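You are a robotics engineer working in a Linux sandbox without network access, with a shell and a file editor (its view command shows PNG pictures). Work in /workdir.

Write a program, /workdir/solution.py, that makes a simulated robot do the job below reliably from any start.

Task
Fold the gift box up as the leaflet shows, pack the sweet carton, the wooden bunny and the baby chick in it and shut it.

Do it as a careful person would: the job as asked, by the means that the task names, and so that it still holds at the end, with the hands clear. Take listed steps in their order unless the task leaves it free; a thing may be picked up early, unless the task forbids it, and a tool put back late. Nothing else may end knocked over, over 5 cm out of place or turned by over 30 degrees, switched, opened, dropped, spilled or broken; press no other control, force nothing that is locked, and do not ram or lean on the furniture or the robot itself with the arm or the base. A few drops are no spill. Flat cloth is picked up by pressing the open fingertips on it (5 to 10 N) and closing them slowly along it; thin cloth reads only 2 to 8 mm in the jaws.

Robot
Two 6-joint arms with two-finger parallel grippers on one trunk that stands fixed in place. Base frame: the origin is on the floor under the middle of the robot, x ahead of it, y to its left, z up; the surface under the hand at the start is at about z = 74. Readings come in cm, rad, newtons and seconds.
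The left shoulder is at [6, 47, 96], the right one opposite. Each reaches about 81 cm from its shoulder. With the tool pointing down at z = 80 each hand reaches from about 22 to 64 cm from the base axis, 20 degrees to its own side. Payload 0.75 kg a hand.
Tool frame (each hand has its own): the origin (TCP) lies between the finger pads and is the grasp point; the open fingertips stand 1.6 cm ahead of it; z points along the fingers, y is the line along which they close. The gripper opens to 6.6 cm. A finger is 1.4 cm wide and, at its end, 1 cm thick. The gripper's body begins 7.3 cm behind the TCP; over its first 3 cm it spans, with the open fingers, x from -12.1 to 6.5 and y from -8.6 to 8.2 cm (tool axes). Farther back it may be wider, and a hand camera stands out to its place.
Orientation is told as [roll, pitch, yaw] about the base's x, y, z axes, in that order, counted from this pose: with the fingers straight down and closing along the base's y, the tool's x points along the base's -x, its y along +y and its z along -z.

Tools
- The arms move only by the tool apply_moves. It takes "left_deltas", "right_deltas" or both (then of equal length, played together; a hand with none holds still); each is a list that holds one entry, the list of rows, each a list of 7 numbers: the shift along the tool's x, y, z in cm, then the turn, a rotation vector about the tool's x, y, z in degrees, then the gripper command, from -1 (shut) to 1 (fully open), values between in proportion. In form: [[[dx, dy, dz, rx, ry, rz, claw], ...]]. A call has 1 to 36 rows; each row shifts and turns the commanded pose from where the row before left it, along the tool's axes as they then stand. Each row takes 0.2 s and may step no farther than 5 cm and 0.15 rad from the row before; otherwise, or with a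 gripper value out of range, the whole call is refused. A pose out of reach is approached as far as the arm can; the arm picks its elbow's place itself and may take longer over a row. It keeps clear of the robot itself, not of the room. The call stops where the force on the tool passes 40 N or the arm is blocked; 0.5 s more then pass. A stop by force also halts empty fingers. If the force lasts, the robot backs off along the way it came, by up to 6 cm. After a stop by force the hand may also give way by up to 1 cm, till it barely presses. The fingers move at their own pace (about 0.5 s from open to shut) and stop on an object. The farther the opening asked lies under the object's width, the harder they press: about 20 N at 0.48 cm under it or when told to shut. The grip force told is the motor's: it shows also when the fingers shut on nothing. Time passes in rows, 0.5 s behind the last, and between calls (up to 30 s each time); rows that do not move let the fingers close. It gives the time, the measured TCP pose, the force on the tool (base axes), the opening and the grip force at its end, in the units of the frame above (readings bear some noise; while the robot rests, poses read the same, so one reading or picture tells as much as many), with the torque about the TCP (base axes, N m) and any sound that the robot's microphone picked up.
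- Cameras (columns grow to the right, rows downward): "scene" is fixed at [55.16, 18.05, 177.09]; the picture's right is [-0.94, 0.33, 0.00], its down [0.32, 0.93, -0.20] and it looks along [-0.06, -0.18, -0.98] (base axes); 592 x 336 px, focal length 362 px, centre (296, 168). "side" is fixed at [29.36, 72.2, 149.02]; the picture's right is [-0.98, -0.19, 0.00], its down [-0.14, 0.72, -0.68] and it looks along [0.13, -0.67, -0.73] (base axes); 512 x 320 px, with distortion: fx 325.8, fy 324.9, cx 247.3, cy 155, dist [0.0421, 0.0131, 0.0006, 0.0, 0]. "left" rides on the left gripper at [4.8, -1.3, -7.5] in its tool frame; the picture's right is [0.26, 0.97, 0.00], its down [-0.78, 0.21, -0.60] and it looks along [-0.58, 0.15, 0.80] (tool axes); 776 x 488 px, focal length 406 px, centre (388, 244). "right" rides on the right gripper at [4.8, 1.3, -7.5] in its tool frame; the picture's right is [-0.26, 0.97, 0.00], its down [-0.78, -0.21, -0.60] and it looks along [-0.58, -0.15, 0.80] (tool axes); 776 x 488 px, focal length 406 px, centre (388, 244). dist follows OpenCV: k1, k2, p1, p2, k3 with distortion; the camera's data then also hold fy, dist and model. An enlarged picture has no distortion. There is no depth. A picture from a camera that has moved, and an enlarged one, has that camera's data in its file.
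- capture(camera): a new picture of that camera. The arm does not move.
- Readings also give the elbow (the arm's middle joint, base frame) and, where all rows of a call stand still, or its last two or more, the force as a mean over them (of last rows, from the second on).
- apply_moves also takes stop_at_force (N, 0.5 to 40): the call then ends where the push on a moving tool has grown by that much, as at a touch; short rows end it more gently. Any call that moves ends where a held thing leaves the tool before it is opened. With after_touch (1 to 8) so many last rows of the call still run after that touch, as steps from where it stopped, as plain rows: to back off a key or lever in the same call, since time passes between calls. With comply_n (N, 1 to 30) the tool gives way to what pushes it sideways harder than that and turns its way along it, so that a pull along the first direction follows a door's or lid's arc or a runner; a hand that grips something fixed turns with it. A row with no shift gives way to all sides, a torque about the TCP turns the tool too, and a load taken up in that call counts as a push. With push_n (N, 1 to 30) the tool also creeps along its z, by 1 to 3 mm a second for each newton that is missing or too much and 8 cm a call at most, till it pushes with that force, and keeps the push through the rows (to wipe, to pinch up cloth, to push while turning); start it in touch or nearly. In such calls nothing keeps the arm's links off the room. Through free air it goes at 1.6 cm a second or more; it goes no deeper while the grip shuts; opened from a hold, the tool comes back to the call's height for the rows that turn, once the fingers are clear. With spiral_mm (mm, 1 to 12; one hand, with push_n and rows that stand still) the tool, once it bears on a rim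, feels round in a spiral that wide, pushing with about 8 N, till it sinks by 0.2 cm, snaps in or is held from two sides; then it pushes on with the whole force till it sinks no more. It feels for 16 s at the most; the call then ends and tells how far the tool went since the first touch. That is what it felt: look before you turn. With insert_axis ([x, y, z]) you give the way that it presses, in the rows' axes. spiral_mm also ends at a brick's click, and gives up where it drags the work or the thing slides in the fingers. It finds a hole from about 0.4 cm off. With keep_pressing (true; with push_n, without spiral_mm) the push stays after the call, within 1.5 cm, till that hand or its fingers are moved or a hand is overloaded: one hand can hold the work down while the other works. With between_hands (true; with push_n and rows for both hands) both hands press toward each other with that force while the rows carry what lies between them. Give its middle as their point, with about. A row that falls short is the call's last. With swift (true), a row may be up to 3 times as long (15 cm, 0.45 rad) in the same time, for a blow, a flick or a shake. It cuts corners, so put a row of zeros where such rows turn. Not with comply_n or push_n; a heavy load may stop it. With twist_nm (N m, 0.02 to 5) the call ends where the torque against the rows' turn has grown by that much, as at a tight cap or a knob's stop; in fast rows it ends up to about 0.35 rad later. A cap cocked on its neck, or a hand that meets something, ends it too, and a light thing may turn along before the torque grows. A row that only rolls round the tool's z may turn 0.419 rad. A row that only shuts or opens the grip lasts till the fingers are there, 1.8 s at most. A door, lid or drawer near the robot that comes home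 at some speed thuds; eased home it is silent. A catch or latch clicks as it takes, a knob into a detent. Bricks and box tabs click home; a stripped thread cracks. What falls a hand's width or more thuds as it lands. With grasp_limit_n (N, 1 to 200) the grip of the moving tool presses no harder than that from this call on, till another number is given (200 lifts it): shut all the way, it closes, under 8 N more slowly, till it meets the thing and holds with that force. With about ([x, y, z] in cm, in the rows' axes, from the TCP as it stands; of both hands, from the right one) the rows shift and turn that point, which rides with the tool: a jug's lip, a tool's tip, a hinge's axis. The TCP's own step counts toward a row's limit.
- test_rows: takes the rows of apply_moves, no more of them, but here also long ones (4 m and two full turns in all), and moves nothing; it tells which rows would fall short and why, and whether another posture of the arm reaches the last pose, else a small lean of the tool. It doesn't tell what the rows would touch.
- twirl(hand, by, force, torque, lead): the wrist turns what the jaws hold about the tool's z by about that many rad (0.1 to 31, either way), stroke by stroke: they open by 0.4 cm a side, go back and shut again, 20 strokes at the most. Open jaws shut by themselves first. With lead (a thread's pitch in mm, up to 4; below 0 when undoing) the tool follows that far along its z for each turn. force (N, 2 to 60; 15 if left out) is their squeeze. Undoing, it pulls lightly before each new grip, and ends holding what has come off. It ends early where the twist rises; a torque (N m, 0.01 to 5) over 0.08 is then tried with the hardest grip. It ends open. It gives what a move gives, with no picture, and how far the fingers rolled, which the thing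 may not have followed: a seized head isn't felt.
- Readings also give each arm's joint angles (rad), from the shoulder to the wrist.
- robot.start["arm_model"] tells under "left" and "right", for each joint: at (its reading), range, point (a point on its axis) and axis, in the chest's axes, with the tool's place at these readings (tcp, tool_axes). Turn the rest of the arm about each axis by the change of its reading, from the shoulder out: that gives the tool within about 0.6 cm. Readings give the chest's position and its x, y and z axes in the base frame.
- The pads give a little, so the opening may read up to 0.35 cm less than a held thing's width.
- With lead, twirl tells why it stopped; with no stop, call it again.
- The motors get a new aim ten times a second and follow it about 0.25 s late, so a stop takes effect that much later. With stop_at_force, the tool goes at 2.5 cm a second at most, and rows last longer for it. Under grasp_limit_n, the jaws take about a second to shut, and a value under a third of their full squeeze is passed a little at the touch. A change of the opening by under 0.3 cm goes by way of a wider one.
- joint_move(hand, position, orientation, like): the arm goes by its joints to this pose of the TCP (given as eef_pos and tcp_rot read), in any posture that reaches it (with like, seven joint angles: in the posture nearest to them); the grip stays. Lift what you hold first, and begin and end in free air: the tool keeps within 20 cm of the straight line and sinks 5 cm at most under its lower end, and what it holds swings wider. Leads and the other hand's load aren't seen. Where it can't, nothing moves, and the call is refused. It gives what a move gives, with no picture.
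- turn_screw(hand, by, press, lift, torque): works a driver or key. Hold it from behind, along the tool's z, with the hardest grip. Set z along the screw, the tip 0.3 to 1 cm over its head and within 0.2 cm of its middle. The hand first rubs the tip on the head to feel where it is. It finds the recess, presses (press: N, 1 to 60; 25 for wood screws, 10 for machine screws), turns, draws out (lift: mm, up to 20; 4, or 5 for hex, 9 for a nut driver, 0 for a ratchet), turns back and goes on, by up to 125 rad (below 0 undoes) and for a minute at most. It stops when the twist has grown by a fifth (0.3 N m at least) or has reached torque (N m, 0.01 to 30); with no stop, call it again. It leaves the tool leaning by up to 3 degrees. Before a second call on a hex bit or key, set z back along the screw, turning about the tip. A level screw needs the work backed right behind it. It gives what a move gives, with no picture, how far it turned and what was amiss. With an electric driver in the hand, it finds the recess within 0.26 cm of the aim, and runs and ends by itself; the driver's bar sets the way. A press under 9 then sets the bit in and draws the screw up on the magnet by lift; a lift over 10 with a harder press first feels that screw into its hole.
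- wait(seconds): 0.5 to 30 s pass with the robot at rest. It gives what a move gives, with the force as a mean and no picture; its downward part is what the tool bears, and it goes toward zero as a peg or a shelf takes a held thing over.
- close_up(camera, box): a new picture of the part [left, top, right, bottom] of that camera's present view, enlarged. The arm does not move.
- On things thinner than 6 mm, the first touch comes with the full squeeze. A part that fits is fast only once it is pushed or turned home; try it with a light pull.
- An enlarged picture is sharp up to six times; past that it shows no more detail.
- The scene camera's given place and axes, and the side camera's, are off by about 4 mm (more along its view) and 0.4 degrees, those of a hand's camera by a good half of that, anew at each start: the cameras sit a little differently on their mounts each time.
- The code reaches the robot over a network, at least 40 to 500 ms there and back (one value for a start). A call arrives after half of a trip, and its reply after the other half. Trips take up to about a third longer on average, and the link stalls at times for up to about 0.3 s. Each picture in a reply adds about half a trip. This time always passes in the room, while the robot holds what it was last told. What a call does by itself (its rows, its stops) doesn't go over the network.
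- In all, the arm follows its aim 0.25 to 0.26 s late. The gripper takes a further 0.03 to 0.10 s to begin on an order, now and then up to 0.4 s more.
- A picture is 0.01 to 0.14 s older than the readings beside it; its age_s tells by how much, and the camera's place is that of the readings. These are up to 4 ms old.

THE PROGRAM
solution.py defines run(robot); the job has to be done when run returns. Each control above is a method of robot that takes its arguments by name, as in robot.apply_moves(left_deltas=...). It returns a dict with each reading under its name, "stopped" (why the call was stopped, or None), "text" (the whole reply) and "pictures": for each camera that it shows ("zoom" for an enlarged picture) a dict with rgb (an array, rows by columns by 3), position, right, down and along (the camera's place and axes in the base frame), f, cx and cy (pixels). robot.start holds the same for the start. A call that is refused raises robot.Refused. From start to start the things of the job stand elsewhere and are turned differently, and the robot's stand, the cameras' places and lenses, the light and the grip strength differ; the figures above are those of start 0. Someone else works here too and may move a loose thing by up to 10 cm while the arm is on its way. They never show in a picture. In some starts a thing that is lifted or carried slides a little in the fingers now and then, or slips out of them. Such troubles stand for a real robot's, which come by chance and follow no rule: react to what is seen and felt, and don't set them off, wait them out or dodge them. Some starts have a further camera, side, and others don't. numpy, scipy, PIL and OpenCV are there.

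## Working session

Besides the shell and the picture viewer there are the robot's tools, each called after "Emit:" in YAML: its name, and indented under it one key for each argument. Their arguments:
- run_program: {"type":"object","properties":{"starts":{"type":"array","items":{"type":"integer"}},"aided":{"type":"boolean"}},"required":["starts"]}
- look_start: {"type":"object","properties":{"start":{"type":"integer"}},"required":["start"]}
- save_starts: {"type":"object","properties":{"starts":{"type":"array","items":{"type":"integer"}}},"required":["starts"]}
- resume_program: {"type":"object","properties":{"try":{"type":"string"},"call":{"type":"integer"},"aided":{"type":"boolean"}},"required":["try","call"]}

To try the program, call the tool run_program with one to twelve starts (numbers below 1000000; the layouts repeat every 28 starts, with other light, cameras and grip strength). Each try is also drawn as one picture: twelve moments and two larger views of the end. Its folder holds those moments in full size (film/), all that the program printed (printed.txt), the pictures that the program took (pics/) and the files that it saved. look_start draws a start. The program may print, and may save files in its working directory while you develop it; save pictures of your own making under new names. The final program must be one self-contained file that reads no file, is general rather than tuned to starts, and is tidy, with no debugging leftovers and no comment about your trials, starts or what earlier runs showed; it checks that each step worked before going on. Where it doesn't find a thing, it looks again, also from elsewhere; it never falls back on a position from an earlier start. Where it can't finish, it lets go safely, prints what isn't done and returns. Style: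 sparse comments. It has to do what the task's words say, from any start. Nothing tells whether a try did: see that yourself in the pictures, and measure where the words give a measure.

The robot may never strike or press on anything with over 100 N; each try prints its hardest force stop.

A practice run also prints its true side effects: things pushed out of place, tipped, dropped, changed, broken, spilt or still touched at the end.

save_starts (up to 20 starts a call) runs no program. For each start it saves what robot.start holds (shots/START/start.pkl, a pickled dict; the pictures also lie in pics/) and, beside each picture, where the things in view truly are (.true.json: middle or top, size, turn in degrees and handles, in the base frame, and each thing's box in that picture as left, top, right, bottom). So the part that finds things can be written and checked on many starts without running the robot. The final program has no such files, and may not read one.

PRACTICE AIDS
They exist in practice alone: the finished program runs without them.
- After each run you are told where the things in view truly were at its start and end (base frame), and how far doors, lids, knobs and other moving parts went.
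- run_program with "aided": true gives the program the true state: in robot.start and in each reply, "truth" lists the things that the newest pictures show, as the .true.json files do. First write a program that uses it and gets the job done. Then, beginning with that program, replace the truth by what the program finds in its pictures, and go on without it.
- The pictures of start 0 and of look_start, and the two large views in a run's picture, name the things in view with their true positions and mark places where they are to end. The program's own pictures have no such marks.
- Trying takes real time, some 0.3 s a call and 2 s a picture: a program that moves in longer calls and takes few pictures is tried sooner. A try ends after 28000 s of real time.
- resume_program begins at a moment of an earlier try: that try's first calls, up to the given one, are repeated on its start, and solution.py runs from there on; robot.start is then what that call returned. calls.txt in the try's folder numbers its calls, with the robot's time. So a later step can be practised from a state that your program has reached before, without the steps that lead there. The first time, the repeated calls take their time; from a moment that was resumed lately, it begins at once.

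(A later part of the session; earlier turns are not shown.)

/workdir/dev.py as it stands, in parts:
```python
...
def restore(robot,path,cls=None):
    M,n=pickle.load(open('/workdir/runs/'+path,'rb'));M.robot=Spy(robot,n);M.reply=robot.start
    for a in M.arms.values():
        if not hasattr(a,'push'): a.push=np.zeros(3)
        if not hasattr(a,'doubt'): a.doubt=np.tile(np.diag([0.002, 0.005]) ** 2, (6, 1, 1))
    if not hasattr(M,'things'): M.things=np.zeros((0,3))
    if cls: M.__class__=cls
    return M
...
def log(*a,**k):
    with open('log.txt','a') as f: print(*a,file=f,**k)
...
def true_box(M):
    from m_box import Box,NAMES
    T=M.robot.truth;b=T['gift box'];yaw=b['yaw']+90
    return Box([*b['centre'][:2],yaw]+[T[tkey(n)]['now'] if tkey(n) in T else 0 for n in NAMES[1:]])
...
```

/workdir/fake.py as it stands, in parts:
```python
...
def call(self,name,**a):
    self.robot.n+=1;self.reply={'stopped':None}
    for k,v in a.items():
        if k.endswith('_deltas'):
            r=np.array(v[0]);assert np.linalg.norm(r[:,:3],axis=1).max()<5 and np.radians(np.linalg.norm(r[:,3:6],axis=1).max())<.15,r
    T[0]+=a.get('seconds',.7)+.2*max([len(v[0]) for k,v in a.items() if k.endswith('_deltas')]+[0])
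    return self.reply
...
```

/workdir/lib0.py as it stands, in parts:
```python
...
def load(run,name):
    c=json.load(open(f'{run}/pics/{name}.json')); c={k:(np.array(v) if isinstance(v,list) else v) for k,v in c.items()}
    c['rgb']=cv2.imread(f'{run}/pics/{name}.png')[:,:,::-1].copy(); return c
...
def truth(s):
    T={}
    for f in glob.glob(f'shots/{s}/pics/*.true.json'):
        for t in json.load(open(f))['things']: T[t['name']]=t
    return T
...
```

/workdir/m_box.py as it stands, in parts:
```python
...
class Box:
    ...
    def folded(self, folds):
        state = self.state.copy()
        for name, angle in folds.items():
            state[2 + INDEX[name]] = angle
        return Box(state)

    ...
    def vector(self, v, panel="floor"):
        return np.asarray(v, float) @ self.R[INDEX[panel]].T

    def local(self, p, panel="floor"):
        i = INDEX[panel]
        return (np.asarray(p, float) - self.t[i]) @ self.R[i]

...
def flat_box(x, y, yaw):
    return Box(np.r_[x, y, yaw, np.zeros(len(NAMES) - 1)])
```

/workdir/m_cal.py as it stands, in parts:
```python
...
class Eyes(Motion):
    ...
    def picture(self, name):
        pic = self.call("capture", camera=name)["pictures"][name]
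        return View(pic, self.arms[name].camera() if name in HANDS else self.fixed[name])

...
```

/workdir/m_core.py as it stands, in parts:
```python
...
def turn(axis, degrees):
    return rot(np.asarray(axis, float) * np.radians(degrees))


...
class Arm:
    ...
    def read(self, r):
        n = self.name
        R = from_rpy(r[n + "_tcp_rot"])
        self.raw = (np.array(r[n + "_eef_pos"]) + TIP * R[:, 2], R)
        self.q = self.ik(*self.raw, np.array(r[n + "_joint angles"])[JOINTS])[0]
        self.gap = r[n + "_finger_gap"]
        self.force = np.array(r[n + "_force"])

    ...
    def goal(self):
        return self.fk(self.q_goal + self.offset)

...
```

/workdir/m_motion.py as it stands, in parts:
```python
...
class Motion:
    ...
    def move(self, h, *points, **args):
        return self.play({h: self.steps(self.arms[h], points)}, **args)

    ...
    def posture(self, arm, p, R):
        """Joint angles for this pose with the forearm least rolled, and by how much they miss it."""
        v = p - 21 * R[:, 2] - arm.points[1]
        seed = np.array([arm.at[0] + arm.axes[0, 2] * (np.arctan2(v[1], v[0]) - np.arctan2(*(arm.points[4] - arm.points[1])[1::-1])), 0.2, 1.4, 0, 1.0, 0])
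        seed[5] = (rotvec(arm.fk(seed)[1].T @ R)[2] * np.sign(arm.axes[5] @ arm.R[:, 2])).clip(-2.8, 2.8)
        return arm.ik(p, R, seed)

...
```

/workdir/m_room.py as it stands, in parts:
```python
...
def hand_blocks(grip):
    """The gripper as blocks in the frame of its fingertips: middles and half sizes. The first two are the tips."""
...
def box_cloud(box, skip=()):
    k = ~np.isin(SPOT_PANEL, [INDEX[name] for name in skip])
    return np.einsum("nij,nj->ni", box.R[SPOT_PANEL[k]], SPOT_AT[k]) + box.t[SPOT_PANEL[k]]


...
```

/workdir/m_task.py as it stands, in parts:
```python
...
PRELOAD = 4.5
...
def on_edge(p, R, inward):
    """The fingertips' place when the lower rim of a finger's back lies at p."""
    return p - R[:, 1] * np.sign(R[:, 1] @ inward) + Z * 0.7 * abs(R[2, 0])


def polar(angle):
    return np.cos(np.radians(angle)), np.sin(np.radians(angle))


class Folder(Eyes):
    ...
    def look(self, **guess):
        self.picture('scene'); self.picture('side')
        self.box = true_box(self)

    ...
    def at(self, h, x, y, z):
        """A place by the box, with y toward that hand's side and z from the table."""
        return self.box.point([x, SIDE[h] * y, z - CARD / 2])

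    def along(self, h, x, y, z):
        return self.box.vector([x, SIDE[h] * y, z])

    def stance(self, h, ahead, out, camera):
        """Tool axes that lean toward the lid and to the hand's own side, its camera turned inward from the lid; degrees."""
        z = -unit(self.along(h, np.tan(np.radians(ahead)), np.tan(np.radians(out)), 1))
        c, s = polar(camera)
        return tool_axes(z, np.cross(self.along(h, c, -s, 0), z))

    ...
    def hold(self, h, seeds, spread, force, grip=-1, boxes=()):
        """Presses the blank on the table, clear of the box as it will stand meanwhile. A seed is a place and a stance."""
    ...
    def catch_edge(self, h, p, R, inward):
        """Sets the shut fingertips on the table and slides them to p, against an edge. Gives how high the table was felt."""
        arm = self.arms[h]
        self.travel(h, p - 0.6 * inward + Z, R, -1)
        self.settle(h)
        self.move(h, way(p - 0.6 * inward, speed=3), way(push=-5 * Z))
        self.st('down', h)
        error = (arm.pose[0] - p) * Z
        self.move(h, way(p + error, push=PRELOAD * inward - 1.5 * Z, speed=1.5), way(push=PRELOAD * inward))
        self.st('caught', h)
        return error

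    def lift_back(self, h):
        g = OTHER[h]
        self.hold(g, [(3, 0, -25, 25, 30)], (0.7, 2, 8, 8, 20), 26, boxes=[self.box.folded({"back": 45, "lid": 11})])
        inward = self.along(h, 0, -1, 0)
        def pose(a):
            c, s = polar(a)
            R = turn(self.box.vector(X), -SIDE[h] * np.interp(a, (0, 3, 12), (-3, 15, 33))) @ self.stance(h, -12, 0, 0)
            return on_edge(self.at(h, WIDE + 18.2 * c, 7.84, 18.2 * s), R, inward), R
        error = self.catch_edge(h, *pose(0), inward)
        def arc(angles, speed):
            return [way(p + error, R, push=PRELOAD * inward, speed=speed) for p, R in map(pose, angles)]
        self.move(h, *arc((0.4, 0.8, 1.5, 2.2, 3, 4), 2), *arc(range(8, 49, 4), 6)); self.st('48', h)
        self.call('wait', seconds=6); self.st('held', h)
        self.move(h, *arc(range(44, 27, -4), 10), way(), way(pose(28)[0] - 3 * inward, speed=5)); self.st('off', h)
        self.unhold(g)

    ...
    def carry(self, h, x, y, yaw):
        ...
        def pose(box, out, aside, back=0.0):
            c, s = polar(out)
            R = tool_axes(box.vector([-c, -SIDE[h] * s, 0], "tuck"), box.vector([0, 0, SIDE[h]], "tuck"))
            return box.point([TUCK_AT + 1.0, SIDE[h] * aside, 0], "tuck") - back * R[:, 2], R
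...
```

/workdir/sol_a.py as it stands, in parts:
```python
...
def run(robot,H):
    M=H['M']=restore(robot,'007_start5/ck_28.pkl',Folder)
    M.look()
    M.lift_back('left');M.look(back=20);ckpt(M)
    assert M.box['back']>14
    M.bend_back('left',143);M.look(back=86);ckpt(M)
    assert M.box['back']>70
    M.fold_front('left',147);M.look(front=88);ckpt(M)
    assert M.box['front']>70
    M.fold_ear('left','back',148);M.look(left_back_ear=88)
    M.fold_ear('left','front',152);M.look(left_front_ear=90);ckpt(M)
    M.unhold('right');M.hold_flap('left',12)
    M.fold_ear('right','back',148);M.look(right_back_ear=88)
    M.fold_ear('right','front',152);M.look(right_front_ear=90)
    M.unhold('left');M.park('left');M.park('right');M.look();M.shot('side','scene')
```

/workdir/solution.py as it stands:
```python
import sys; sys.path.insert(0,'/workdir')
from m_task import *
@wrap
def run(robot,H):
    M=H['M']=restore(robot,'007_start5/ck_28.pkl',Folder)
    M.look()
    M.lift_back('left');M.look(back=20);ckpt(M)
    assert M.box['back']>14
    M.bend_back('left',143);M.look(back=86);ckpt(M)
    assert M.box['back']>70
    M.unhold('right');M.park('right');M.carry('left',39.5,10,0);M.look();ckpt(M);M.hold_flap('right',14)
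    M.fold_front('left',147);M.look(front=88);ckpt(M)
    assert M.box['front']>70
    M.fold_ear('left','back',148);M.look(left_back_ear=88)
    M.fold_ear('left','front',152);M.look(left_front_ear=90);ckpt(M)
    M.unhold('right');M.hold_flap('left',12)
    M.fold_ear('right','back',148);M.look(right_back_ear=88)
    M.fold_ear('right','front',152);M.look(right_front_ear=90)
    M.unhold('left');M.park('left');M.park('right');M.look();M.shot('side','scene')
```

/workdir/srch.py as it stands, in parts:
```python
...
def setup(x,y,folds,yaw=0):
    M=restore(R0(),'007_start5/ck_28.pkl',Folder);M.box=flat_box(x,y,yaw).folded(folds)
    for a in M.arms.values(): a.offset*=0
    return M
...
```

```bash
cd /workdir && sed -i 's/box.vector(\[0, 0, SIDE\[h\]\], "tuck")/box.vector([0, 0, -SIDE[h]], "tuck")/' m_task.py && python fake.py 2>&1 | sed -n '22,23p;$p'
```

```text
46 l 20 clr 5.0 q4 1.03..1.57 dq 0.10 [ 0.7  0.4  1.3  0.2  1.4 -0.8] [ 7.   4.8 24.2]
47 l 9 clr 5.0 q4 1.18..1.33 dq 0.04 [ 0.7  0.5  1.4  0.2  1.2 -0.9] [ 6.6  3.  17.4]
time [203.20000000000007]
```

Emit:
resume_program:
  try: "007_start5"
  call: 28
  aided: true

```text
start 5: the program ran to its end; ended at 94 s after 16 calls; force stops 0; side effects: none; picture: runs/026_start5/film.png
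truly, at the start (base frame, cm): gift box middle [34.9, 8.1, 74.1], turned -87.0 degrees; sweet carton middle [54.2, -16.2, 75.5], turned -12.0 degrees; gift box inside top [35.3, 8.1, 74.2], turned -87.0 degrees; wooden bunny middle [52.9, -24.3, 75.3], turned -102.0 degrees; baby chick middle [50.8, -32.0, 76.1], turned -12.0 degrees; gift box right inner wall middle [35.8, -10.4, 74.1], turned to 0.0 degrees (shut 90.0, open 0.0); gift box right wall top middle [35.6, -7.2, 74.1], turned to 0.0 degrees (shut 90.0, open 0.0); gift box right outer wall middle [35.5, -4.0, 74.1], turned to -0.0 degrees (shut 90.0, open 0.0); gift tray middle [52.5, -24.0, 74.5], turned -12.0 degrees; gift box right back ear middle [43.6, -2.7, 74.1], turned to 0.0 degrees (shut 90.0, open 0.0); gift box right front ear middle [27.2, -3.5, 74.1], turned to -0.0 degrees (shut 90.0, open 0.0); gift box front wall middle [26.6, 7.7, 74.1], turned to 0.0 degrees (shut 90.0, open 0.0); gift box right lid wing middle [52.1, -1.6, 74.1], turned to 0.0 degrees (shut 90.0, open 0.0); gift box left front ear middle [26.2, 18.9, 74.1], turned to -0.0 degrees (shut 90.0, open 0.0); gift box left outer wall middle [34.3, 20.2, 74.1], turned to -0.0 degrees (shut 90.0, open 0.0); gift box back wall middle [43.2, 8.5, 74.1], turned to -0.0 degrees (shut 90.0, open 0.0)
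truly, at the end (base frame, cm): gift box middle [34.7, 7.8, 74.4], turned -88.0 degrees; sweet carton middle [54.2, -16.2, 75.5], turned -12.0 degrees; gift box inside top [35.1, 7.8, 74.5], turned -88.0 degrees; wooden bunny middle [52.9, -24.3, 75.3], turned -102.0 degrees; baby chick middle [50.8, -32.0, 76.1], turned -12.0 degrees; gift box back wall middle [43.0, 8.1, 74.3], turned to 7.6 degrees (shut 90.0, open 0.0); gift box left lid wing middle [51.0, 18.9, 74.7], turned to 0.0 degrees (shut 90.0, open 0.0); gift box front wall middle [26.4, 7.5, 75.0], turned to 0.1 degrees (shut 90.0, open 0.0); gift box right outer wall middle [35.2, -4.3, 74.5], turned to 0.1 degrees (shut 90.0, open 0.0); gift box right back ear middle [43.3, -3.1, 74.3], turned to 0.0 degrees (shut 90.0, open 0.0); gift box left outer wall middle [34.2, 19.9, 74.5], turned to 0.1 degrees (shut 90.0, open 0.0); gift box left back ear middle [42.4, 19.3, 74.3], turned to 0.0 degrees (shut 90.0, open 0.0); gift box lid middle [51.2, 8.4, 74.7], turned to -2.0 degrees (shut 90.0, open 0.0); gift box right front ear middle [27.0, -3.7, 75.0], turned to 0.0 degrees (shut 90.0, open 0.0); gift box right wall top middle [35.3, -7.5, 74.5], turned to -0.0 degrees (shut 90.0, open 0.0); gift box left front ear middle [26.1, 18.6, 75.0], turned to 0.0 degrees (shut 90.0, open 0.0)
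truly, parts that move: gift box right inner wall turns from 90 (shut) to 0 (open) degrees: 0 at the start, 0 to 0 on the way, 0 at the end; gift box right wall top turns from 90 (shut) to 0 (open) degrees: 0 at the start, 0 to 0 on the way, -0 at the end; gift box right outer wall turns from 90 (shut) to 0 (open) degrees: -0 at the start, -0 to 0.1 on the way, 0.1 at the end; gift box right back ear turns from 90 (shut) to 0 (open) degrees: 0 at the start, 0 to 0 on the way, 0 at the end; gift box right front ear turns from 90 (shut) to 0 (open) degrees: -0 at the start, -0 to -0 on the way, 0 at the end; gift box front wall turns from 90 (shut) to 0 (open) degrees: 0 at the start, 0 to 0.1 on the way, 0.1 at the end; gift box right lid wing turns from 90 (shut) to 0 (open) degrees: 0 at the start, 0 to 0 on the way, 0 at the end; gift box left front ear turns from 90 (shut) to 0 (open) degrees: -0 at the start, -0 to -0 on the way, 0 at the end
CKPT  44
Traceback (most recent call last):
  File "/workdir/dev.py", line 42, in run
    try: f(robot,H)
         ~^^^^^^^^^
  File "solution.py", line 8, in run
    assert M.box['back']>14
           ^^^^^^^^^^^^^^^^
AssertionError

CKPT end 44
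```

```bash
cd /workdir && ./lg
```

```text
/workdir/runs/026_start5
   chose right [  3.   0. -25.  25.  30.] room 1.3 score 1.3
32 hold [3.16 0.11 0.79] e [0.16 0.12 0.06] [ 4.  5. 25.] q4 0.4 F-0 B0 L-0 T? l:e0,0 s0,-0,0 w? r:e0,0 s0,-0,? w? [34.9, 8.1, 74.1] 3 t0 
37 down [23.47  9.32  0.3 ] e [-0.08 -0.13  0.1 ] [-0.  2.  7.] q4 1.0 F-0 B0 L-0 T-0 l:e0,0 s0,-0,0 w-0 r:e0,0 s0,-0,? w? [34.9, 8.1, 74.1] 3 t0 
38 caught [23.12  8.31  0.46] e [-0.4  -0.55  0.16] [-6.  8.  1.] q4 1.0 F0 B1 L-0 T-1 l:e0,0 s0,-0,0 w-0 r:e0,0 s0,-0,? w? [34.9, 8.1, 74.1] 2 t0 
39 48 [16.73  7.54 13.72] e [-0.74 -1.17  0.52] [ 3. -2. -1.] q4 0.7 F0 B8 L-2 T-1 l:e0,0 s0,-0,0 w0 r:e0,0 s0,-0,? w? [34.9, 8.1, 74.1] 2 t0 
40 held [16.67  7.54 13.74] e [-0.8  -1.19  0.54] [ 4. -1. -2.] q4 0.7 F0 B8 L-2 T-1 l:e0,0 s0,-0,0 w0 r:e0,0 s0,-0,? w? [34.9, 8.0, 74.1] 2 t0 
41 off [21.21 11.58  8.25] e [-0.2  -0.11  0.13] [ 5. -3. -2.] q4 0.7 F0 B8 L-2 T-0 l:e0,0 s0,-0,0 w0 r:e0,0 s0,-0,? w? [34.9, 8.0, 74.1] 2 t0 
10:50:10
```

```bash
cd /workdir && cp solution.py sol_a.py && cat > solution.py <<'E'
import sys; sys.path.insert(0,'/workdir')
from m_task import *
@wrap
def run(robot,H):
    M=H['M']=restore(robot,'007_start5/ck_28.pkl',Folder)
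    M.look();h='left';arm=M.arms[h]
    M.hold('right',[(3, 0, -25, 25, 30)], (0.7, 2, 8, 8, 20), 28)
    def rep(t):
        b=true_box(M);b=Box(np.r_[M.box.state[:3],b.state[3:]]);p,R=arm.pose
        p=p+R[:,1]*np.sign(R[:,1]@inward)
        log(t,b.local(p,'tuck')-[0,7.84,0],'e',arm.pose[0]-arm.goal[0],b['back'],b['lid'],b['tuck'],true_box(M).state[:3],M.robot.truth['gift box tuck flap']['centre'])
    inward=M.along(h,0,-1,0)
    def pose(a):
        c,s=polar(a);ce,se=polar(a+min(a/4,3))
        R=turn(M.box.vector([ce,0,se]),-np.interp(a,(0,3,12),(-3,15,30)))@M.stance(h,-12,0,0)
        return on_edge(M.at(h,WIDE+18.2*c,7.84,18.2*s),R,inward),R
    err=M.catch_edge(h,*pose(0),inward);rep('caught')
    arc=lambda A,v:[way(p+err,R,push=4.5*inward,speed=v) for p,R in map(pose,A)]
    M.move(h,*arc((.4,.8,1.5,2.2,3,4),2));rep(4)
    for a in range(4,60,8):
        M.move(h,*arc((a+4,a+8),6));rep(a+8)
        if a in(12,28): M.picture('left')
E
python fake.py 2>&1 | tail -3
```

```text
CKPT end 33
time [12.900000000000002]
```

Emit:
resume_program:
  try: "007_start5"
  call: 28
  aided: true

```text
start 5: the program ran to its end; ended at 89 s after 20 calls; force stops 1, the hardest at 40 N; side effects: gift box is still touched; picture: runs/027_start5/film.png
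truly, at the start (base frame, cm): gift box middle [34.9, 8.1, 74.1], turned -87.0 degrees; sweet carton middle [54.2, -16.2, 75.5], turned -12.0 degrees; gift box inside top [35.3, 8.1, 74.2], turned -87.0 degrees; wooden bunny middle [52.9, -24.3, 75.3], turned -102.0 degrees; baby chick middle [50.8, -32.0, 76.1], turned -12.0 degrees; gift box right inner wall middle [35.8, -10.4, 74.1], turned to 0.0 degrees (shut 90.0, open 0.0); gift box right wall top middle [35.6, -7.2, 74.1], turned to 0.0 degrees (shut 90.0, open 0.0); gift box right outer wall middle [35.5, -4.0, 74.1], turned to -0.0 degrees (shut 90.0, open 0.0); gift tray middle [52.5, -24.0, 74.5], turned -12.0 degrees; gift box right back ear middle [43.6, -2.7, 74.1], turned to 0.0 degrees (shut 90.0, open 0.0); gift box right front ear middle [27.2, -3.5, 74.1], turned to -0.0 degrees (shut 90.0, open 0.0); gift box front wall middle [26.6, 7.7, 74.1], turned to 0.0 degrees (shut 90.0, open 0.0); gift box right lid wing middle [52.1, -1.6, 74.1], turned to 0.0 degrees (shut 90.0, open 0.0); gift box left front ear middle [26.2, 18.9, 74.1], turned to -0.0 degrees (shut 90.0, open 0.0); gift box left outer wall middle [34.3, 20.2, 74.1], turned to -0.0 degrees (shut 90.0, open 0.0); gift box back wall middle [43.2, 8.5, 74.1], turned to -0.0 degrees (shut 90.0, open 0.0)
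truly, at the end (base frame, cm): gift box middle [34.8, 8.1, 74.1], turned -88.0 degrees; sweet carton middle [54.2, -16.2, 75.5], turned -12.0 degrees; gift box inside top [35.2, 8.1, 74.2], turned -88.0 degrees; wooden bunny middle [52.9, -24.3, 75.3], turned -102.0 degrees; baby chick middle [50.8, -32.0, 76.1], turned -12.0 degrees; gift box back wall middle [43.2, 8.4, 74.1], turned to 0.0 degrees (shut 90.0, open 0.0); gift box front wall middle [26.5, 7.9, 74.1], turned to 0.1 degrees (shut 90.0, open 0.0); gift box right outer wall middle [35.2, -4.0, 74.1], turned to 0.0 degrees (shut 90.0, open 0.0); gift box right back ear middle [43.3, -2.8, 74.1], turned to 0.0 degrees (shut 90.0, open 0.0); gift box left outer wall middle [34.4, 20.2, 74.1], turned to 0.1 degrees (shut 90.0, open 0.0); gift box left back ear middle [42.7, 19.6, 74.1], turned to 0.2 degrees (shut 90.0, open 0.0); gift box lid middle [51.4, 8.6, 74.1], turned to -0.0 degrees (shut 90.0, open 0.0); gift box right wall top middle [35.3, -7.2, 74.1], turned to -0.0 degrees (shut 90.0, open 0.0); gift box left front ear middle [26.3, 19.1, 74.1], turned to 0.1 degrees (shut 90.0, open 0.0); gift box left wall top middle [34.4, 23.5, 74.1], turned to -0.0 degrees (shut 90.0, open 0.0); gift box right lid wing middle [51.8, -1.9, 74.1], turned to 0.0 degrees (shut 90.0, open 0.0)
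truly, parts that move: gift box right inner wall turns from 90 (shut) to 0 (open) degrees: 0 at the start, 0 to 0 on the way, 0 at the end; gift box right wall top turns from 90 (shut) to 0 (open) degrees: 0 at the start, 0 to 0 on the way, -0 at the end; gift box right outer wall turns from 90 (shut) to 0 (open) degrees: -0 at the start, -0 to -0 on the way, 0 at the end; gift box right back ear turns from 90 (shut) to 0 (open) degrees: 0 at the start, 0 to 0 on the way, 0 at the end; gift box right front ear turns from 90 (shut) to 0 (open) degrees: -0 at the start, -0 to -0 on the way, 0 at the end; gift box front wall turns from 90 (shut) to 0 (open) degrees: 0 at the start, 0 to 0.1 on the way, 0.1 at the end; gift box right lid wing turns from 90 (shut) to 0 (open) degrees: 0 at the start, 0 to 0 on the way, 0 at the end; gift box left front ear turns from 90 (shut) to 0 (open) degrees: -0 at the start, -0 to 0.1 on the way, 0.1 at the end
CKPT end 48
```

```bash
cd /workdir && ./lg
```

```text
/workdir/runs/027_start5
   chose right [  3.   0. -25.  25.  30.] room 1.3 score 1.3
32 hold [3.14 0.09 0.8 ] e [0.13 0.1  0.07] [ 5.  6. 23.] q4 0.4 F-0 B0 L-0 T? l:e0,0 s0,-0,0 w? r:e0,0 s0,-0,? w? [34.9, 8.1, 74.1] 3 t0 
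37 down [23.59  9.51  0.29] e [0.04 0.08 0.09] [0. 1. 7.] q4 1.0 F-0 B0 L-0 T-0 l:e0,0 s0,-0,0 w-0 r:e0,0 s0,-0,? w? [34.9, 8.1, 74.1] 3 t0 
38 caught [23.21  8.32  0.53] e [-0.31 -0.53  0.24] [-8.  9.  1.] q4 1.0 F0 B1 L0 T-1 l:e0,0 s0,-0,0 w-0 r:e0,0 s0,-0,? w? [34.9, 8.1, 74.1] 2 t0 
caught [23.22 -0.52  0.19] e [-0.31 -0.53  0.24] 0.7 0.0 -0.8 [34.9  8.1  2. ] [59.4, 9.1, 74.3]
4 [23.36 -0.53  0.83] e [0. 0. 0.] 0.0 -0.0 -0.1 [34.9  8.2  2. ] [59.4, 8.9, 74.1]
12 [22.49 -1.53  4.41] e [-0.57 -1.57  0.48] -0.0 -0.0 0.1 [34.8  8.1  2. ] [59.3, 8.9, 74.1]
20 [21.75 -1.48  6.87] e [-0.62 -1.53  0.49] -0.0 -0.0 0.1 [34.8  8.1  2. ] [59.3, 8.9, 74.1]
28 [20.73 -1.45  9.29] e [-0.62 -1.49  0.57] -0.0 -0.0 0.1 [34.8  8.1  2. ] [59.3, 8.9, 74.1]
36 [19.23 -1.33 11.39] e [-0.78 -1.38  0.51] -0.0 -0.0 0.1 [34.8  8.1  2. ] [59.3, 8.9, 74.1]
44 [17.72 -1.4  13.42] e [-0.66 -1.44  0.59] 0.0 -0.0 0.1 [34.8  8.1  2. ] [59.3, 8.9, 74.1]
52 [15.87 -1.27 15.06] e [-0.63 -1.31  0.52] 0.0 -0.0 0.1 [34.8  8.1  2. ] [59.3, 8.9, 74.1]
60 [13.73 -1.2  16.53] e [-0.68 -1.24  0.57] 0.0 -0.0 0.1 [34.8  8.1  2. ] [59.3, 8.9, 74.1]
10:52:05
```

```bash
cd /workdir && python - <<'E'
import pickle,numpy as np
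np.set_printoptions(precision=2,suppress=True,linewidth=200)
L=pickle.load(open('/workdir/runs/027_start5/calls.pkl','rb'))
for n,k,a,r in L:
    if n in(36,37,38,39): print(n,k,r['stopped'],r['left_eef_pos'],r['left_force'],r['right_force'],r['right_eef_pos'],r['time_s']);print(np.array(a['left_deltas'][0]))
E
```

```text
36 apply_moves None [57.67, 18.47, 76.72] [4.3, -3.1, -2.0] [2.2, 3.9, 26.0] [37.89, 7.49, 76.14] 74.6
[[-0.11 -0.43 -0.28  0.63 -0.71  0.96 -1.  ]]
37 apply_moves None [57.62, 18.39, 75.77] [0.0, 0.9, 7.0] [3.6, 3.5, 24.2] [37.89, 7.48, 76.14] 75.8
[[ 0.97 -0.05  1.77 -0.55  1.28 -0.21 -1.  ]
 [ 0.07 -0.09  0.43  0.09 -0.08 -0.27 -1.  ]
 [ 0.7   0.08  0.73 -0.29  1.17 -0.03 -1.  ]]
38 apply_moves None [57.3, 17.22, 76.0] [-7.9, 9.3, 1.3] [0.6, 1.0, 28.3] [37.9, 7.47, 76.14] 77.2
[[-0.19 -1.2  -0.8   1.04 -0.77  0.23 -1.  ]
 [ 0.1  -0.83 -0.41  0.67 -0.22  0.19 -1.  ]
 [ 0.11 -0.84 -0.41  0.67 -0.21  0.19 -1.  ]
 [-0.21 -0.03 -0.23  0.09 -0.35  0.01 -1.  ]]
39 apply_moves stopped in row 2 (right hand): the force on the tool passed its limit at 40 N (the readings are from after the stop); the commanded pose is now the measured one [57.44, 17.23, 76.42] [-5.5, 4.2, 1.4] [0.8, 1.3, -0.3] [37.75, 7.67, 76.37] 78.1
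[[-0.43  0.46 -0.88  2.9  -0.03 -0.45 -1.  ]
 [ 0.03  0.09 -0.06  2.31  0.13 -0.45 -1.  ]
 [ 0.05  0.15 -0.09  4.04  0.23 -0.69 -1.  ]
 [ 0.06  0.14 -0.09  4.03  0.25 -0.57 -1.  ]
 [ 0.08  0.16 -0.1   4.59  0.31 -0.51 -1.  ]
 [-0.01  0.01 -0.25  1.61  0.15  0.1  -1.  ]]
```

```bash
cd /workdir && python - <<'E'
s=open('m_task.py').read()
s=s.replace("self.move(h, way(p + error, push=PRELOAD * inward - 1.5 * Z, speed=1.5), way(push=PRELOAD * inward))","self.move(h, way(p + error, push=PRELOAD * inward - 5 * Z, speed=1.5), *[way(push=PRELOAD * inward - f * Z) for f in (4, 3, 2, 1)])")
s=s.replace("(0.7, 2, 8, 8, 20), 26, boxes","(0.7, 2, 8, 8, 20), 20, boxes")
open('m_task.py','w').write(s)
E
sed -i 's/20), 28)/20), 20)/' solution.py
```

```text
(no output)
```

Emit:
resume_program:
  try: "007_start5"
  call: 28
  aided: true

```text
start 5: the program ran to its end; ended at 90 s after 20 calls; force stops 0; side effects: gift box is still touched; picture: runs/028_start5/film.png
truly, at the start (base frame, cm): gift box middle [34.9, 8.1, 74.1], turned -87.0 degrees; sweet carton middle [54.2, -16.2, 75.5], turned -12.0 degrees; gift box inside top [35.3, 8.1, 74.2], turned -87.0 degrees; wooden bunny middle [52.9, -24.3, 75.3], turned -102.0 degrees; baby chick middle [50.8, -32.0, 76.1], turned -12.0 degrees; gift box right inner wall middle [35.8, -10.4, 74.1], turned to 0.0 degrees (shut 90.0, open 0.0); gift box right wall top middle [35.6, -7.2, 74.1], turned to 0.0 degrees (shut 90.0, open 0.0); gift box right outer wall middle [35.5, -4.0, 74.1], turned to -0.0 degrees (shut 90.0, open 0.0); gift tray middle [52.5, -24.0, 74.5], turned -12.0 degrees; gift box right back ear middle [43.6, -2.7, 74.1], turned to 0.0 degrees (shut 90.0, open 0.0); gift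 box right front ear middle [27.2, -3.5, 74.1], turned to -0.0 degrees (shut 90.0, open 0.0); gift box front wall middle [26.6, 7.7, 74.1], turned to 0.0 degrees (shut 90.0, open 0.0); gift box right lid wing middle [52.1, -1.6, 74.1], turned to 0.0 degrees (shut 90.0, open 0.0); gift box left front ear middle [26.2, 18.9, 74.1], turned to -0.0 degrees (shut 90.0, open 0.0); gift box left outer wall middle [34.3, 20.2, 74.1], turned to -0.0 degrees (shut 90.0, open 0.0); gift box back wall middle [43.2, 8.5, 74.1], turned to -0.0 degrees (shut 90.0, open 0.0)
truly, at the end (base frame, cm): gift box middle [34.9, 8.1, 74.1], turned -88.0 degrees; sweet carton middle [54.2, -16.2, 75.5], turned -12.0 degrees; gift box inside top [35.3, 8.1, 74.2], turned -88.0 degrees; wooden bunny middle [52.9, -24.3, 75.3], turned -102.0 degrees; baby chick middle [50.8, -32.0, 76.1], turned -12.0 degrees; gift box back wall middle [43.2, 8.3, 74.1], turned to 0.0 degrees (shut 90.0, open 0.0); gift box front wall middle [26.6, 7.8, 74.1], turned to 0.1 degrees (shut 90.0, open 0.0); gift box right outer wall middle [35.3, -4.0, 74.1], turned to 0.1 degrees (shut 90.0, open 0.0); gift box right back ear middle [43.4, -2.9, 74.1], turned to 0.1 degrees (shut 90.0, open 0.0); gift box left outer wall middle [34.5, 20.2, 74.1], turned to 0.1 degrees (shut 90.0, open 0.0); gift box left back ear middle [42.7, 19.5, 74.1], turned to 0.1 degrees (shut 90.0, open 0.0); gift box lid middle [51.5, 8.6, 74.1], turned to 0.1 degrees (shut 90.0, open 0.0); gift box right wall top middle [35.4, -7.3, 74.1], turned to -0.0 degrees (shut 90.0, open 0.0); gift box left front ear middle [26.3, 19.0, 74.1], turned to 0.0 degrees (shut 90.0, open 0.0); gift box left wall top middle [34.4, 23.4, 74.1],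 turned to -0.0 degrees (shut 90.0, open 0.0); gift box right lid wing middle [51.9, -1.9, 74.1], turned to 0.1 degrees (shut 90.0, open 0.0)
truly, parts that move: gift box right inner wall turns from 90 (shut) to 0 (open) degrees: 0 at the start, 0 to 0 on the way, 0 at the end; gift box right wall top turns from 90 (shut) to 0 (open) degrees: 0 at the start, 0 to 0 on the way, -0 at the end; gift box right outer wall turns from 90 (shut) to 0 (open) degrees: -0 at the start, -0 to 0.1 on the way, 0.1 at the end; gift box right back ear turns from 90 (shut) to 0 (open) degrees: 0 at the start, 0 to 0.1 on the way, 0.1 at the end; gift box right front ear turns from 90 (shut) to 0 (open) degrees: -0 at the start, -0 to 0.1 on the way, 0.1 at the end; gift box front wall turns from 90 (shut) to 0 (open) degrees: 0 at the start, 0 to 0.1 on the way, 0.1 at the end; gift box right lid wing turns from 90 (shut) to 0 (open) degrees: 0 at the start, 0 to 0.1 on the way, 0.1 at the end; gift box left front ear turns from 90 (shut) to 0 (open) degrees: -0 at the start, -0 to -0 on the way, 0 at the end
CKPT end 48
```

```bash
cd /workdir && ./lg
```

```text
/workdir/runs/028_start5
   chose right [  3.   0. -25.  25.  30.] room 1.3 score 1.3
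32 hold [3.01 0.11 0.82] e [0.01 0.11 0.08] [ 3.  3. 17.] q4 0.4 F-0 B0 L-0 T? l:e0,0 s0,-0,0 w? r:e0,0 s0,-0,? w? [34.9, 8.1, 74.1] 3 t0 
37 down [23.68  9.39  0.29] e [ 0.14 -0.04  0.09] [-2.  1.  6.] q4 1.0 F-0 B0 L-0 T-0 l:e0,0 s0,-0,0 w-0 r:e0,0 s0,-0,? w? [34.9, 8.1, 74.1] 3 t0 
38 caught [23.16  8.35  0.3 ] e [-0.36 -0.51  0.01] [-3.  6.  1.] q4 1.0 F0 B0 L-0 T0 l:e0,0 s0,-0,0 w0 r:e0,0 s0,-0,? w? [34.9, 8.1, 74.1] 2 t0 
caught [23.17 -0.49  0.13] e [-0.36 -0.51  0.01] 0.1 -0.0 0.0 [34.9  8.1  2. ] [59.4, 9.1, 74.1]
4 [23.31 -0.72  0.18] e [-0.23 -0.74  0.22] 3.8 1.5 -1.6 [34.9  8.1  2. ] [59.3, 8.9, 75.6]
12 [23.37 -0.76  0.2 ] e [-0.25 -0.78  0.28] 9.3 5.6 -1.8 [34.9  8.1  2. ] [58.9, 8.9, 78.4]
20 [23.39 -0.7   0.26] e [-0.34 -0.73  0.2 ] 13.9 10.2 -0.4 [34.9  8.1  2. ] [58.1, 8.8, 80.9]
28 [20.63 -1.52  9.17] e [-0.66 -1.57  0.46] 0.0 0.1 -0.3 [34.9  8.1  2. ] [59.4, 8.9, 74.1]
36 [19.35 -1.47 11.56] e [-0.6  -1.52  0.7 ] 0.0 0.1 -0.3 [34.9  8.1  2. ] [59.4, 8.9, 74.1]
44 [17.72 -1.49 13.55] e [-0.59 -1.54  0.74] 0.0 0.1 -0.3 [34.9  8.1  2. ] [59.4, 8.9, 74.1]
52 [15.85 -1.36 15.23] e [-0.56 -1.41  0.73] 0.0 0.1 -0.3 [34.9  8.1  2. ] [59.4, 8.9, 74.1]
60 [13.73 -1.27 16.68] e [-0.58 -1.31  0.77] 0.0 0.1 -0.3 [34.9  8.1  2. ] [59.4, 8.9, 74.1]
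10:54:42
```

```bash
cd /workdir && cat > s2.py <<'E'
from srch import *
M=setup(34.9,8.1,{},3);h='left';arm=M.arms[h];inward=M.along(h,0,-1,0)
def run(name,Rf):
    q=None;o=[]
    for a in(12,20,28,36,44,52,60):
        c,s=polar(a);R=Rf(a);p=on_edge(M.at(h,WIDE+18.2*c,7.84,18.2*s),R,inward)
        q,_=M.posture(arm,p,R);b=M.box.folded({'back':a-7,'lid':11});cl=box_cloud(b)
        loc=(cl-p)@R;m,hf=hand_blocks(-1);d=np.abs(loc[:,None]-m)-hf;d=np.linalg.norm(np.maximum(d,0),axis=2)+np.minimum(d.max(2),0)
        d=d[:,2:];i,j=np.unravel_index(d.argmin(),d.shape);o.append('%.1f b%d %s'%(d.min(),j+2,NAMES[SPOT_PANEL[i]][-4:]))
    print(name,' | '.join(o))
run('016',lambda a:M.stance(h,-5,-6,0))
run('021',lambda a:turn(M.box.vector(X),-22)@M.stance(h,np.interp(a,(5,30),(-15,-5)),0,0))
run('026',lambda a:turn(M.box.vector(X),-33)@M.stance(h,-12,0,0))
run('028',lambda a:turn(M.box.vector([polar(a+3)[0],0,polar(a+3)[1]]),-30)@M.stance(h,-12,0,0))
E
python s2.py
```

```text
016 2.0 b3 tuck | 1.7 b3 tuck | 1.4 b3 tuck | 1.0 b3 tuck | 0.7 b3 tuck | 0.5 b3 tuck | 0.3 b3 tuck
021 2.1 b2 wing | 2.0 b3 tuck | 1.6 b3 tuck | 1.3 b3 tuck | 1.1 b3 tuck | 0.9 b3 tuck | 0.8 b3 tuck
026 1.6 b2 wing | 1.9 b2 wing | 2.0 b3 tuck | 1.8 b3 tuck | 1.6 b3 tuck | 1.5 b3 tuck | 1.4 b3 tuck
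028 2.1 b2 wing | 2.1 b3 tuck | 1.9 b3 tuck | 1.6 b3 tuck | 1.3 b3 tuck | 1.0 b3 tuck | 0.7 b3 tuck
```

View /workdir/runs/028_start5/pics/042_left.png

```text
The path /workdir/runs/028_start5/pics/042_left.png does not exist. Please provide a valid path.
```

```bash
cd /workdir && ls runs/028_start5/pics | grep png; f=$(ls runs/028_start5/pics/*left.png | tail -2 | head -1); cp $f v/a.png; echo $f
```

```text
039_scene.png
040_side.png
055_left.png
059_left.png
runs/028_start5/pics/055_left.png
```

View /workdir/v/a.png

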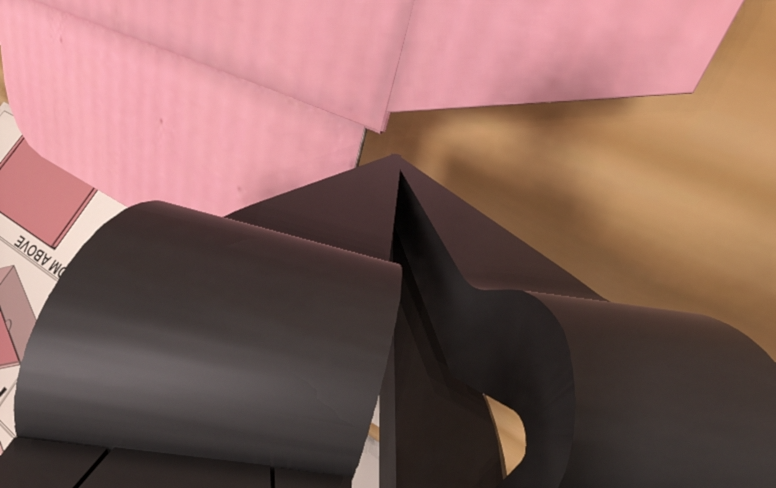

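```bash
cd /workdir && cat > solution.py <<'E'
import sys; sys.path.insert(0,'/workdir')
from m_task import *
@wrap
def run(robot,H):
    M=H['M']=restore(robot,'007_start5/ck_28.pkl',Folder)
    M.look();h='left';arm=M.arms[h]
    M.hold('right',[(3, 0, -25, 25, 30)], (0.7, 2, 8, 8, 20), 20)
    def rep():
        b=true_box(M);b=Box(np.r_[M.box.state[:3],b.state[3:]]);p,R=arm.pose
        p=p+R[:,1]*np.sign(R[:,1]@inward)
        return '%s B%.0f'%(b.local(p,'tuck')-[0,7.84,0],b['back'])
    for psi,ahead in((10,-12),(10,-12),(16,-12),(16,-12),(10,-20),(16,-20),(10,-12),(16,-12)):
      M.box=flat_box(*true_box(M).state[:3])
      inward=M.along(h,0,-1,0)
      def pose(a):
        c,s=polar(a);ce,se=polar(a+min(a/4,3))
        R=turn(M.box.vector([ce,0,se]),-np.interp(a,(0,3,20,36),(-1,12,15,35)))@M.stance(h,ahead,0,-psi)
        k=.7*R[:,0]*np.sign(R[:,0]@M.box.vector(X))
        return M.at(h,WIDE+17.7*c,7.84,17.7*s)-R[:,1]*np.sign(R[:,1]@inward)+k,R
      err=M.catch_edge(h,*pose(0),inward);o=[rep()]
      arc=lambda A,v:[way(p+err,R,push=4.5*inward,speed=v) for p,R in map(pose,A)]
      M.move(h,*arc((.6,1.6,3,6,10,15,20,25,30,35,40),12));o+=[rep()]
      M.call('wait',seconds=5);o+=[rep()]
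      log(psi,ahead,*o,sep=' | ')
      M.move(h,*arc((30,20),12),way(),way(pose(20)[0]-3*inward))
      if true_box(M)['back']>1:
        R=M.stance(h,0,10,0)
        M.move(h,way(M.at(h,19,12,14),R),way(M.at(h,19,5,14)),way(M.at(h,19,5,.3)),way(push=-3*Z));M.call('wait',seconds=9);M.move(h,way(M.at(h,19,5,5)))
E
python fake.py 2>&1 | tail -3
```

```text
78 l 8 clr 5.0 q4 0.79..0.83 dq 0.13 [0.4 0.7 1.3 0.1 0.8 0.6] [22.5 11.9  5.8]
CKPT end 78
time [135.8]
```

Emit:
resume_program:
  try: "007_start5"
  call: 28
  aided: true

```text
start 5: the program ran to its end; ended at 322 s after 90 calls; force stops 0; side effects: gift box is still touched; picture: runs/029_start5/film.png
truly, at the start (base frame, cm): gift box middle [34.9, 8.1, 74.1], turned -87.0 degrees; sweet carton middle [54.2, -16.2, 75.5], turned -12.0 degrees; gift box inside top [35.3, 8.1, 74.2], turned -87.0 degrees; wooden bunny middle [52.9, -24.3, 75.3], turned -102.0 degrees; baby chick middle [50.8, -32.0, 76.1], turned -12.0 degrees; gift box right inner wall middle [35.8, -10.4, 74.1], turned to 0.0 degrees (shut 90.0, open 0.0); gift box right wall top middle [35.6, -7.2, 74.1], turned to 0.0 degrees (shut 90.0, open 0.0); gift box right outer wall middle [35.5, -4.0, 74.1], turned to -0.0 degrees (shut 90.0, open 0.0); gift tray middle [52.5, -24.0, 74.5], turned -12.0 degrees; gift box right back ear middle [43.6, -2.7, 74.1], turned to 0.0 degrees (shut 90.0, open 0.0); gift box right front ear middle [27.2, -3.5, 74.1], turned to -0.0 degrees (shut 90.0, open 0.0); gift box front wall middle [26.6, 7.7, 74.1], turned to 0.0 degrees (shut 90.0, open 0.0); gift box right lid wing middle [52.1, -1.6, 74.1], turned to 0.0 degrees (shut 90.0, open 0.0); gift box left front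 ear middle [26.2, 18.9, 74.1], turned to -0.0 degrees (shut 90.0, open 0.0); gift box left outer wall middle [34.3, 20.2, 74.1], turned to -0.0 degrees (shut 90.0, open 0.0); gift box back wall middle [43.2, 8.5, 74.1], turned to -0.0 degrees (shut 90.0, open 0.0)
truly, at the end (base frame, cm): gift box middle [35.0, 8.1, 74.1], turned -90.0 degrees; sweet carton middle [54.2, -16.2, 75.5], turned -12.0 degrees; gift box inside top [35.4, 8.1, 74.2], turned -90.0 degrees; wooden bunny middle [52.9, -24.3, 75.3], turned -102.0 degrees; baby chick middle [50.8, -32.0, 76.1], turned -12.0 degrees; gift box back wall middle [43.3, 8.2, 74.3], turned to 3.8 degrees (shut 90.0, open 0.0); gift box left lid wing middle [51.6, 18.7, 74.8], turned to 0.0 degrees (shut 90.0, open 0.0); gift box lid middle [51.5, 8.2, 74.8], turned to -0.4 degrees (shut 90.0, open 0.0); gift box tuck flap middle [59.4, 8.3, 75.3], turned to 1.3 degrees (shut 90.0, open 0.0); gift box front wall middle [26.7, 8.1, 74.1], turned to 0.0 degrees (shut 90.0, open 0.0); gift box right outer wall middle [35.0, -4.0, 74.1], turned to 0.1 degrees (shut 90.0, open 0.0); gift box right back ear middle [43.2, -3.0, 74.3], turned to 0.0 degrees (shut 90.0, open 0.0); gift box left outer wall middle [34.9, 20.2, 74.1], turned to 0.0 degrees (shut 90.0, open 0.0); gift box left back ear middle [43.1, 19.4, 74.3], turned to 0.0 degrees (shut 90.0, open 0.0); gift box right wall top middle [35.1, -7.2, 74.1], turned to -0.0 degrees (shut 90.0, open 0.0); gift box left front ear middle [26.7, 19.3, 74.1], turned to 0.0 degrees (shut 90.0, open 0.0)
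truly, parts that move: gift box right inner wall turns from 90 (shut) to 0 (open) degrees: 0 at the start, 0 to 0 on the way, 0 at the end; gift box right wall top turns from 90 (shut) to 0 (open) degrees: 0 at the start, 0 to 0 on the way, -0 at the end; gift box right outer wall turns from 90 (shut) to 0 (open) degrees: -0 at the start, -0 to 0.1 on the way, 0.1 at the end; gift box right back ear turns from 90 (shut) to 0 (open) degrees: 0 at the start, 0 to 0 on the way, 0 at the end; gift box right front ear turns from 90 (shut) to 0 (open) degrees: -0 at the start, -0 to -0 on the way, 0 at the end; gift box front wall turns from 90 (shut) to 0 (open) degrees: 0 at the start, 0 to 0.1 on the way, 0 at the end; gift box right lid wing turns from 90 (shut) to 0 (open) degrees: 0 at the start, 0 to 0 on the way, 0 at the end; gift box left front ear turns from 90 (shut) to 0 (open) degrees: -0 at the start, -0 to -0 on the way, 0 at the end
CKPT end 118
```

```bash
cd /workdir && ./lg | grep -v " down \| caught "
```

```text
/workdir/runs/029_start5
   chose right [  3.   0. -25.  25.  30.] room 1.3 score 1.3
32 hold [3.11 0.05 0.8 ] e [0.11 0.05 0.06] [ 1. -1. 21.] q4 0.4 F-0 B0 L-0 T? l:e0,0 s0,-0,0 w? r:e0,0 s0,-0,? w? [34.9, 8.1, 74.1] 3 t0 
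10 | -12 | [23.31 -0.35  0.21] B0 | [23.36 -0.64 -0.12] B34 | [23.36 -0.69 -0.13] B34
10 | -12 | [23.61 -0.18 -0.95] B4 | [23.   -1.   -1.01] B38 | [23.03 -1.   -1.02] B38
16 | -12 | [23.47 -0.21 -0.97] B4 | [22.92 -0.95 -1.05] B38 | [22.94 -0.99 -1.05] B38
16 | -12 | [23.31 -0.29 -0.92] B4 | [23.12 -1.03 -1.01] B38 | [23.11 -1.06 -1.08] B39
10 | -20 | [23.63 -0.05 -0.85] B4 | [23.17 -0.91 -1.04] B38 | [23.19 -0.95 -1.04] B39
16 | -20 | [23.56 -0.14 -0.83] B4 | [23.03 -0.92 -1.17] B38 | [23.02 -0.92 -1.13] B39
10 | -12 | [23.51 -0.24 -0.96] B4 | [22.96 -0.97 -0.98] B37 | [22.96 -1.   -0.94] B38
16 | -12 | [23.3  -0.19 -0.95] B4 | [22.95 -1.   -1.07] B38 | [22.96 -1.02 -1.05] B39
11:03:31
```

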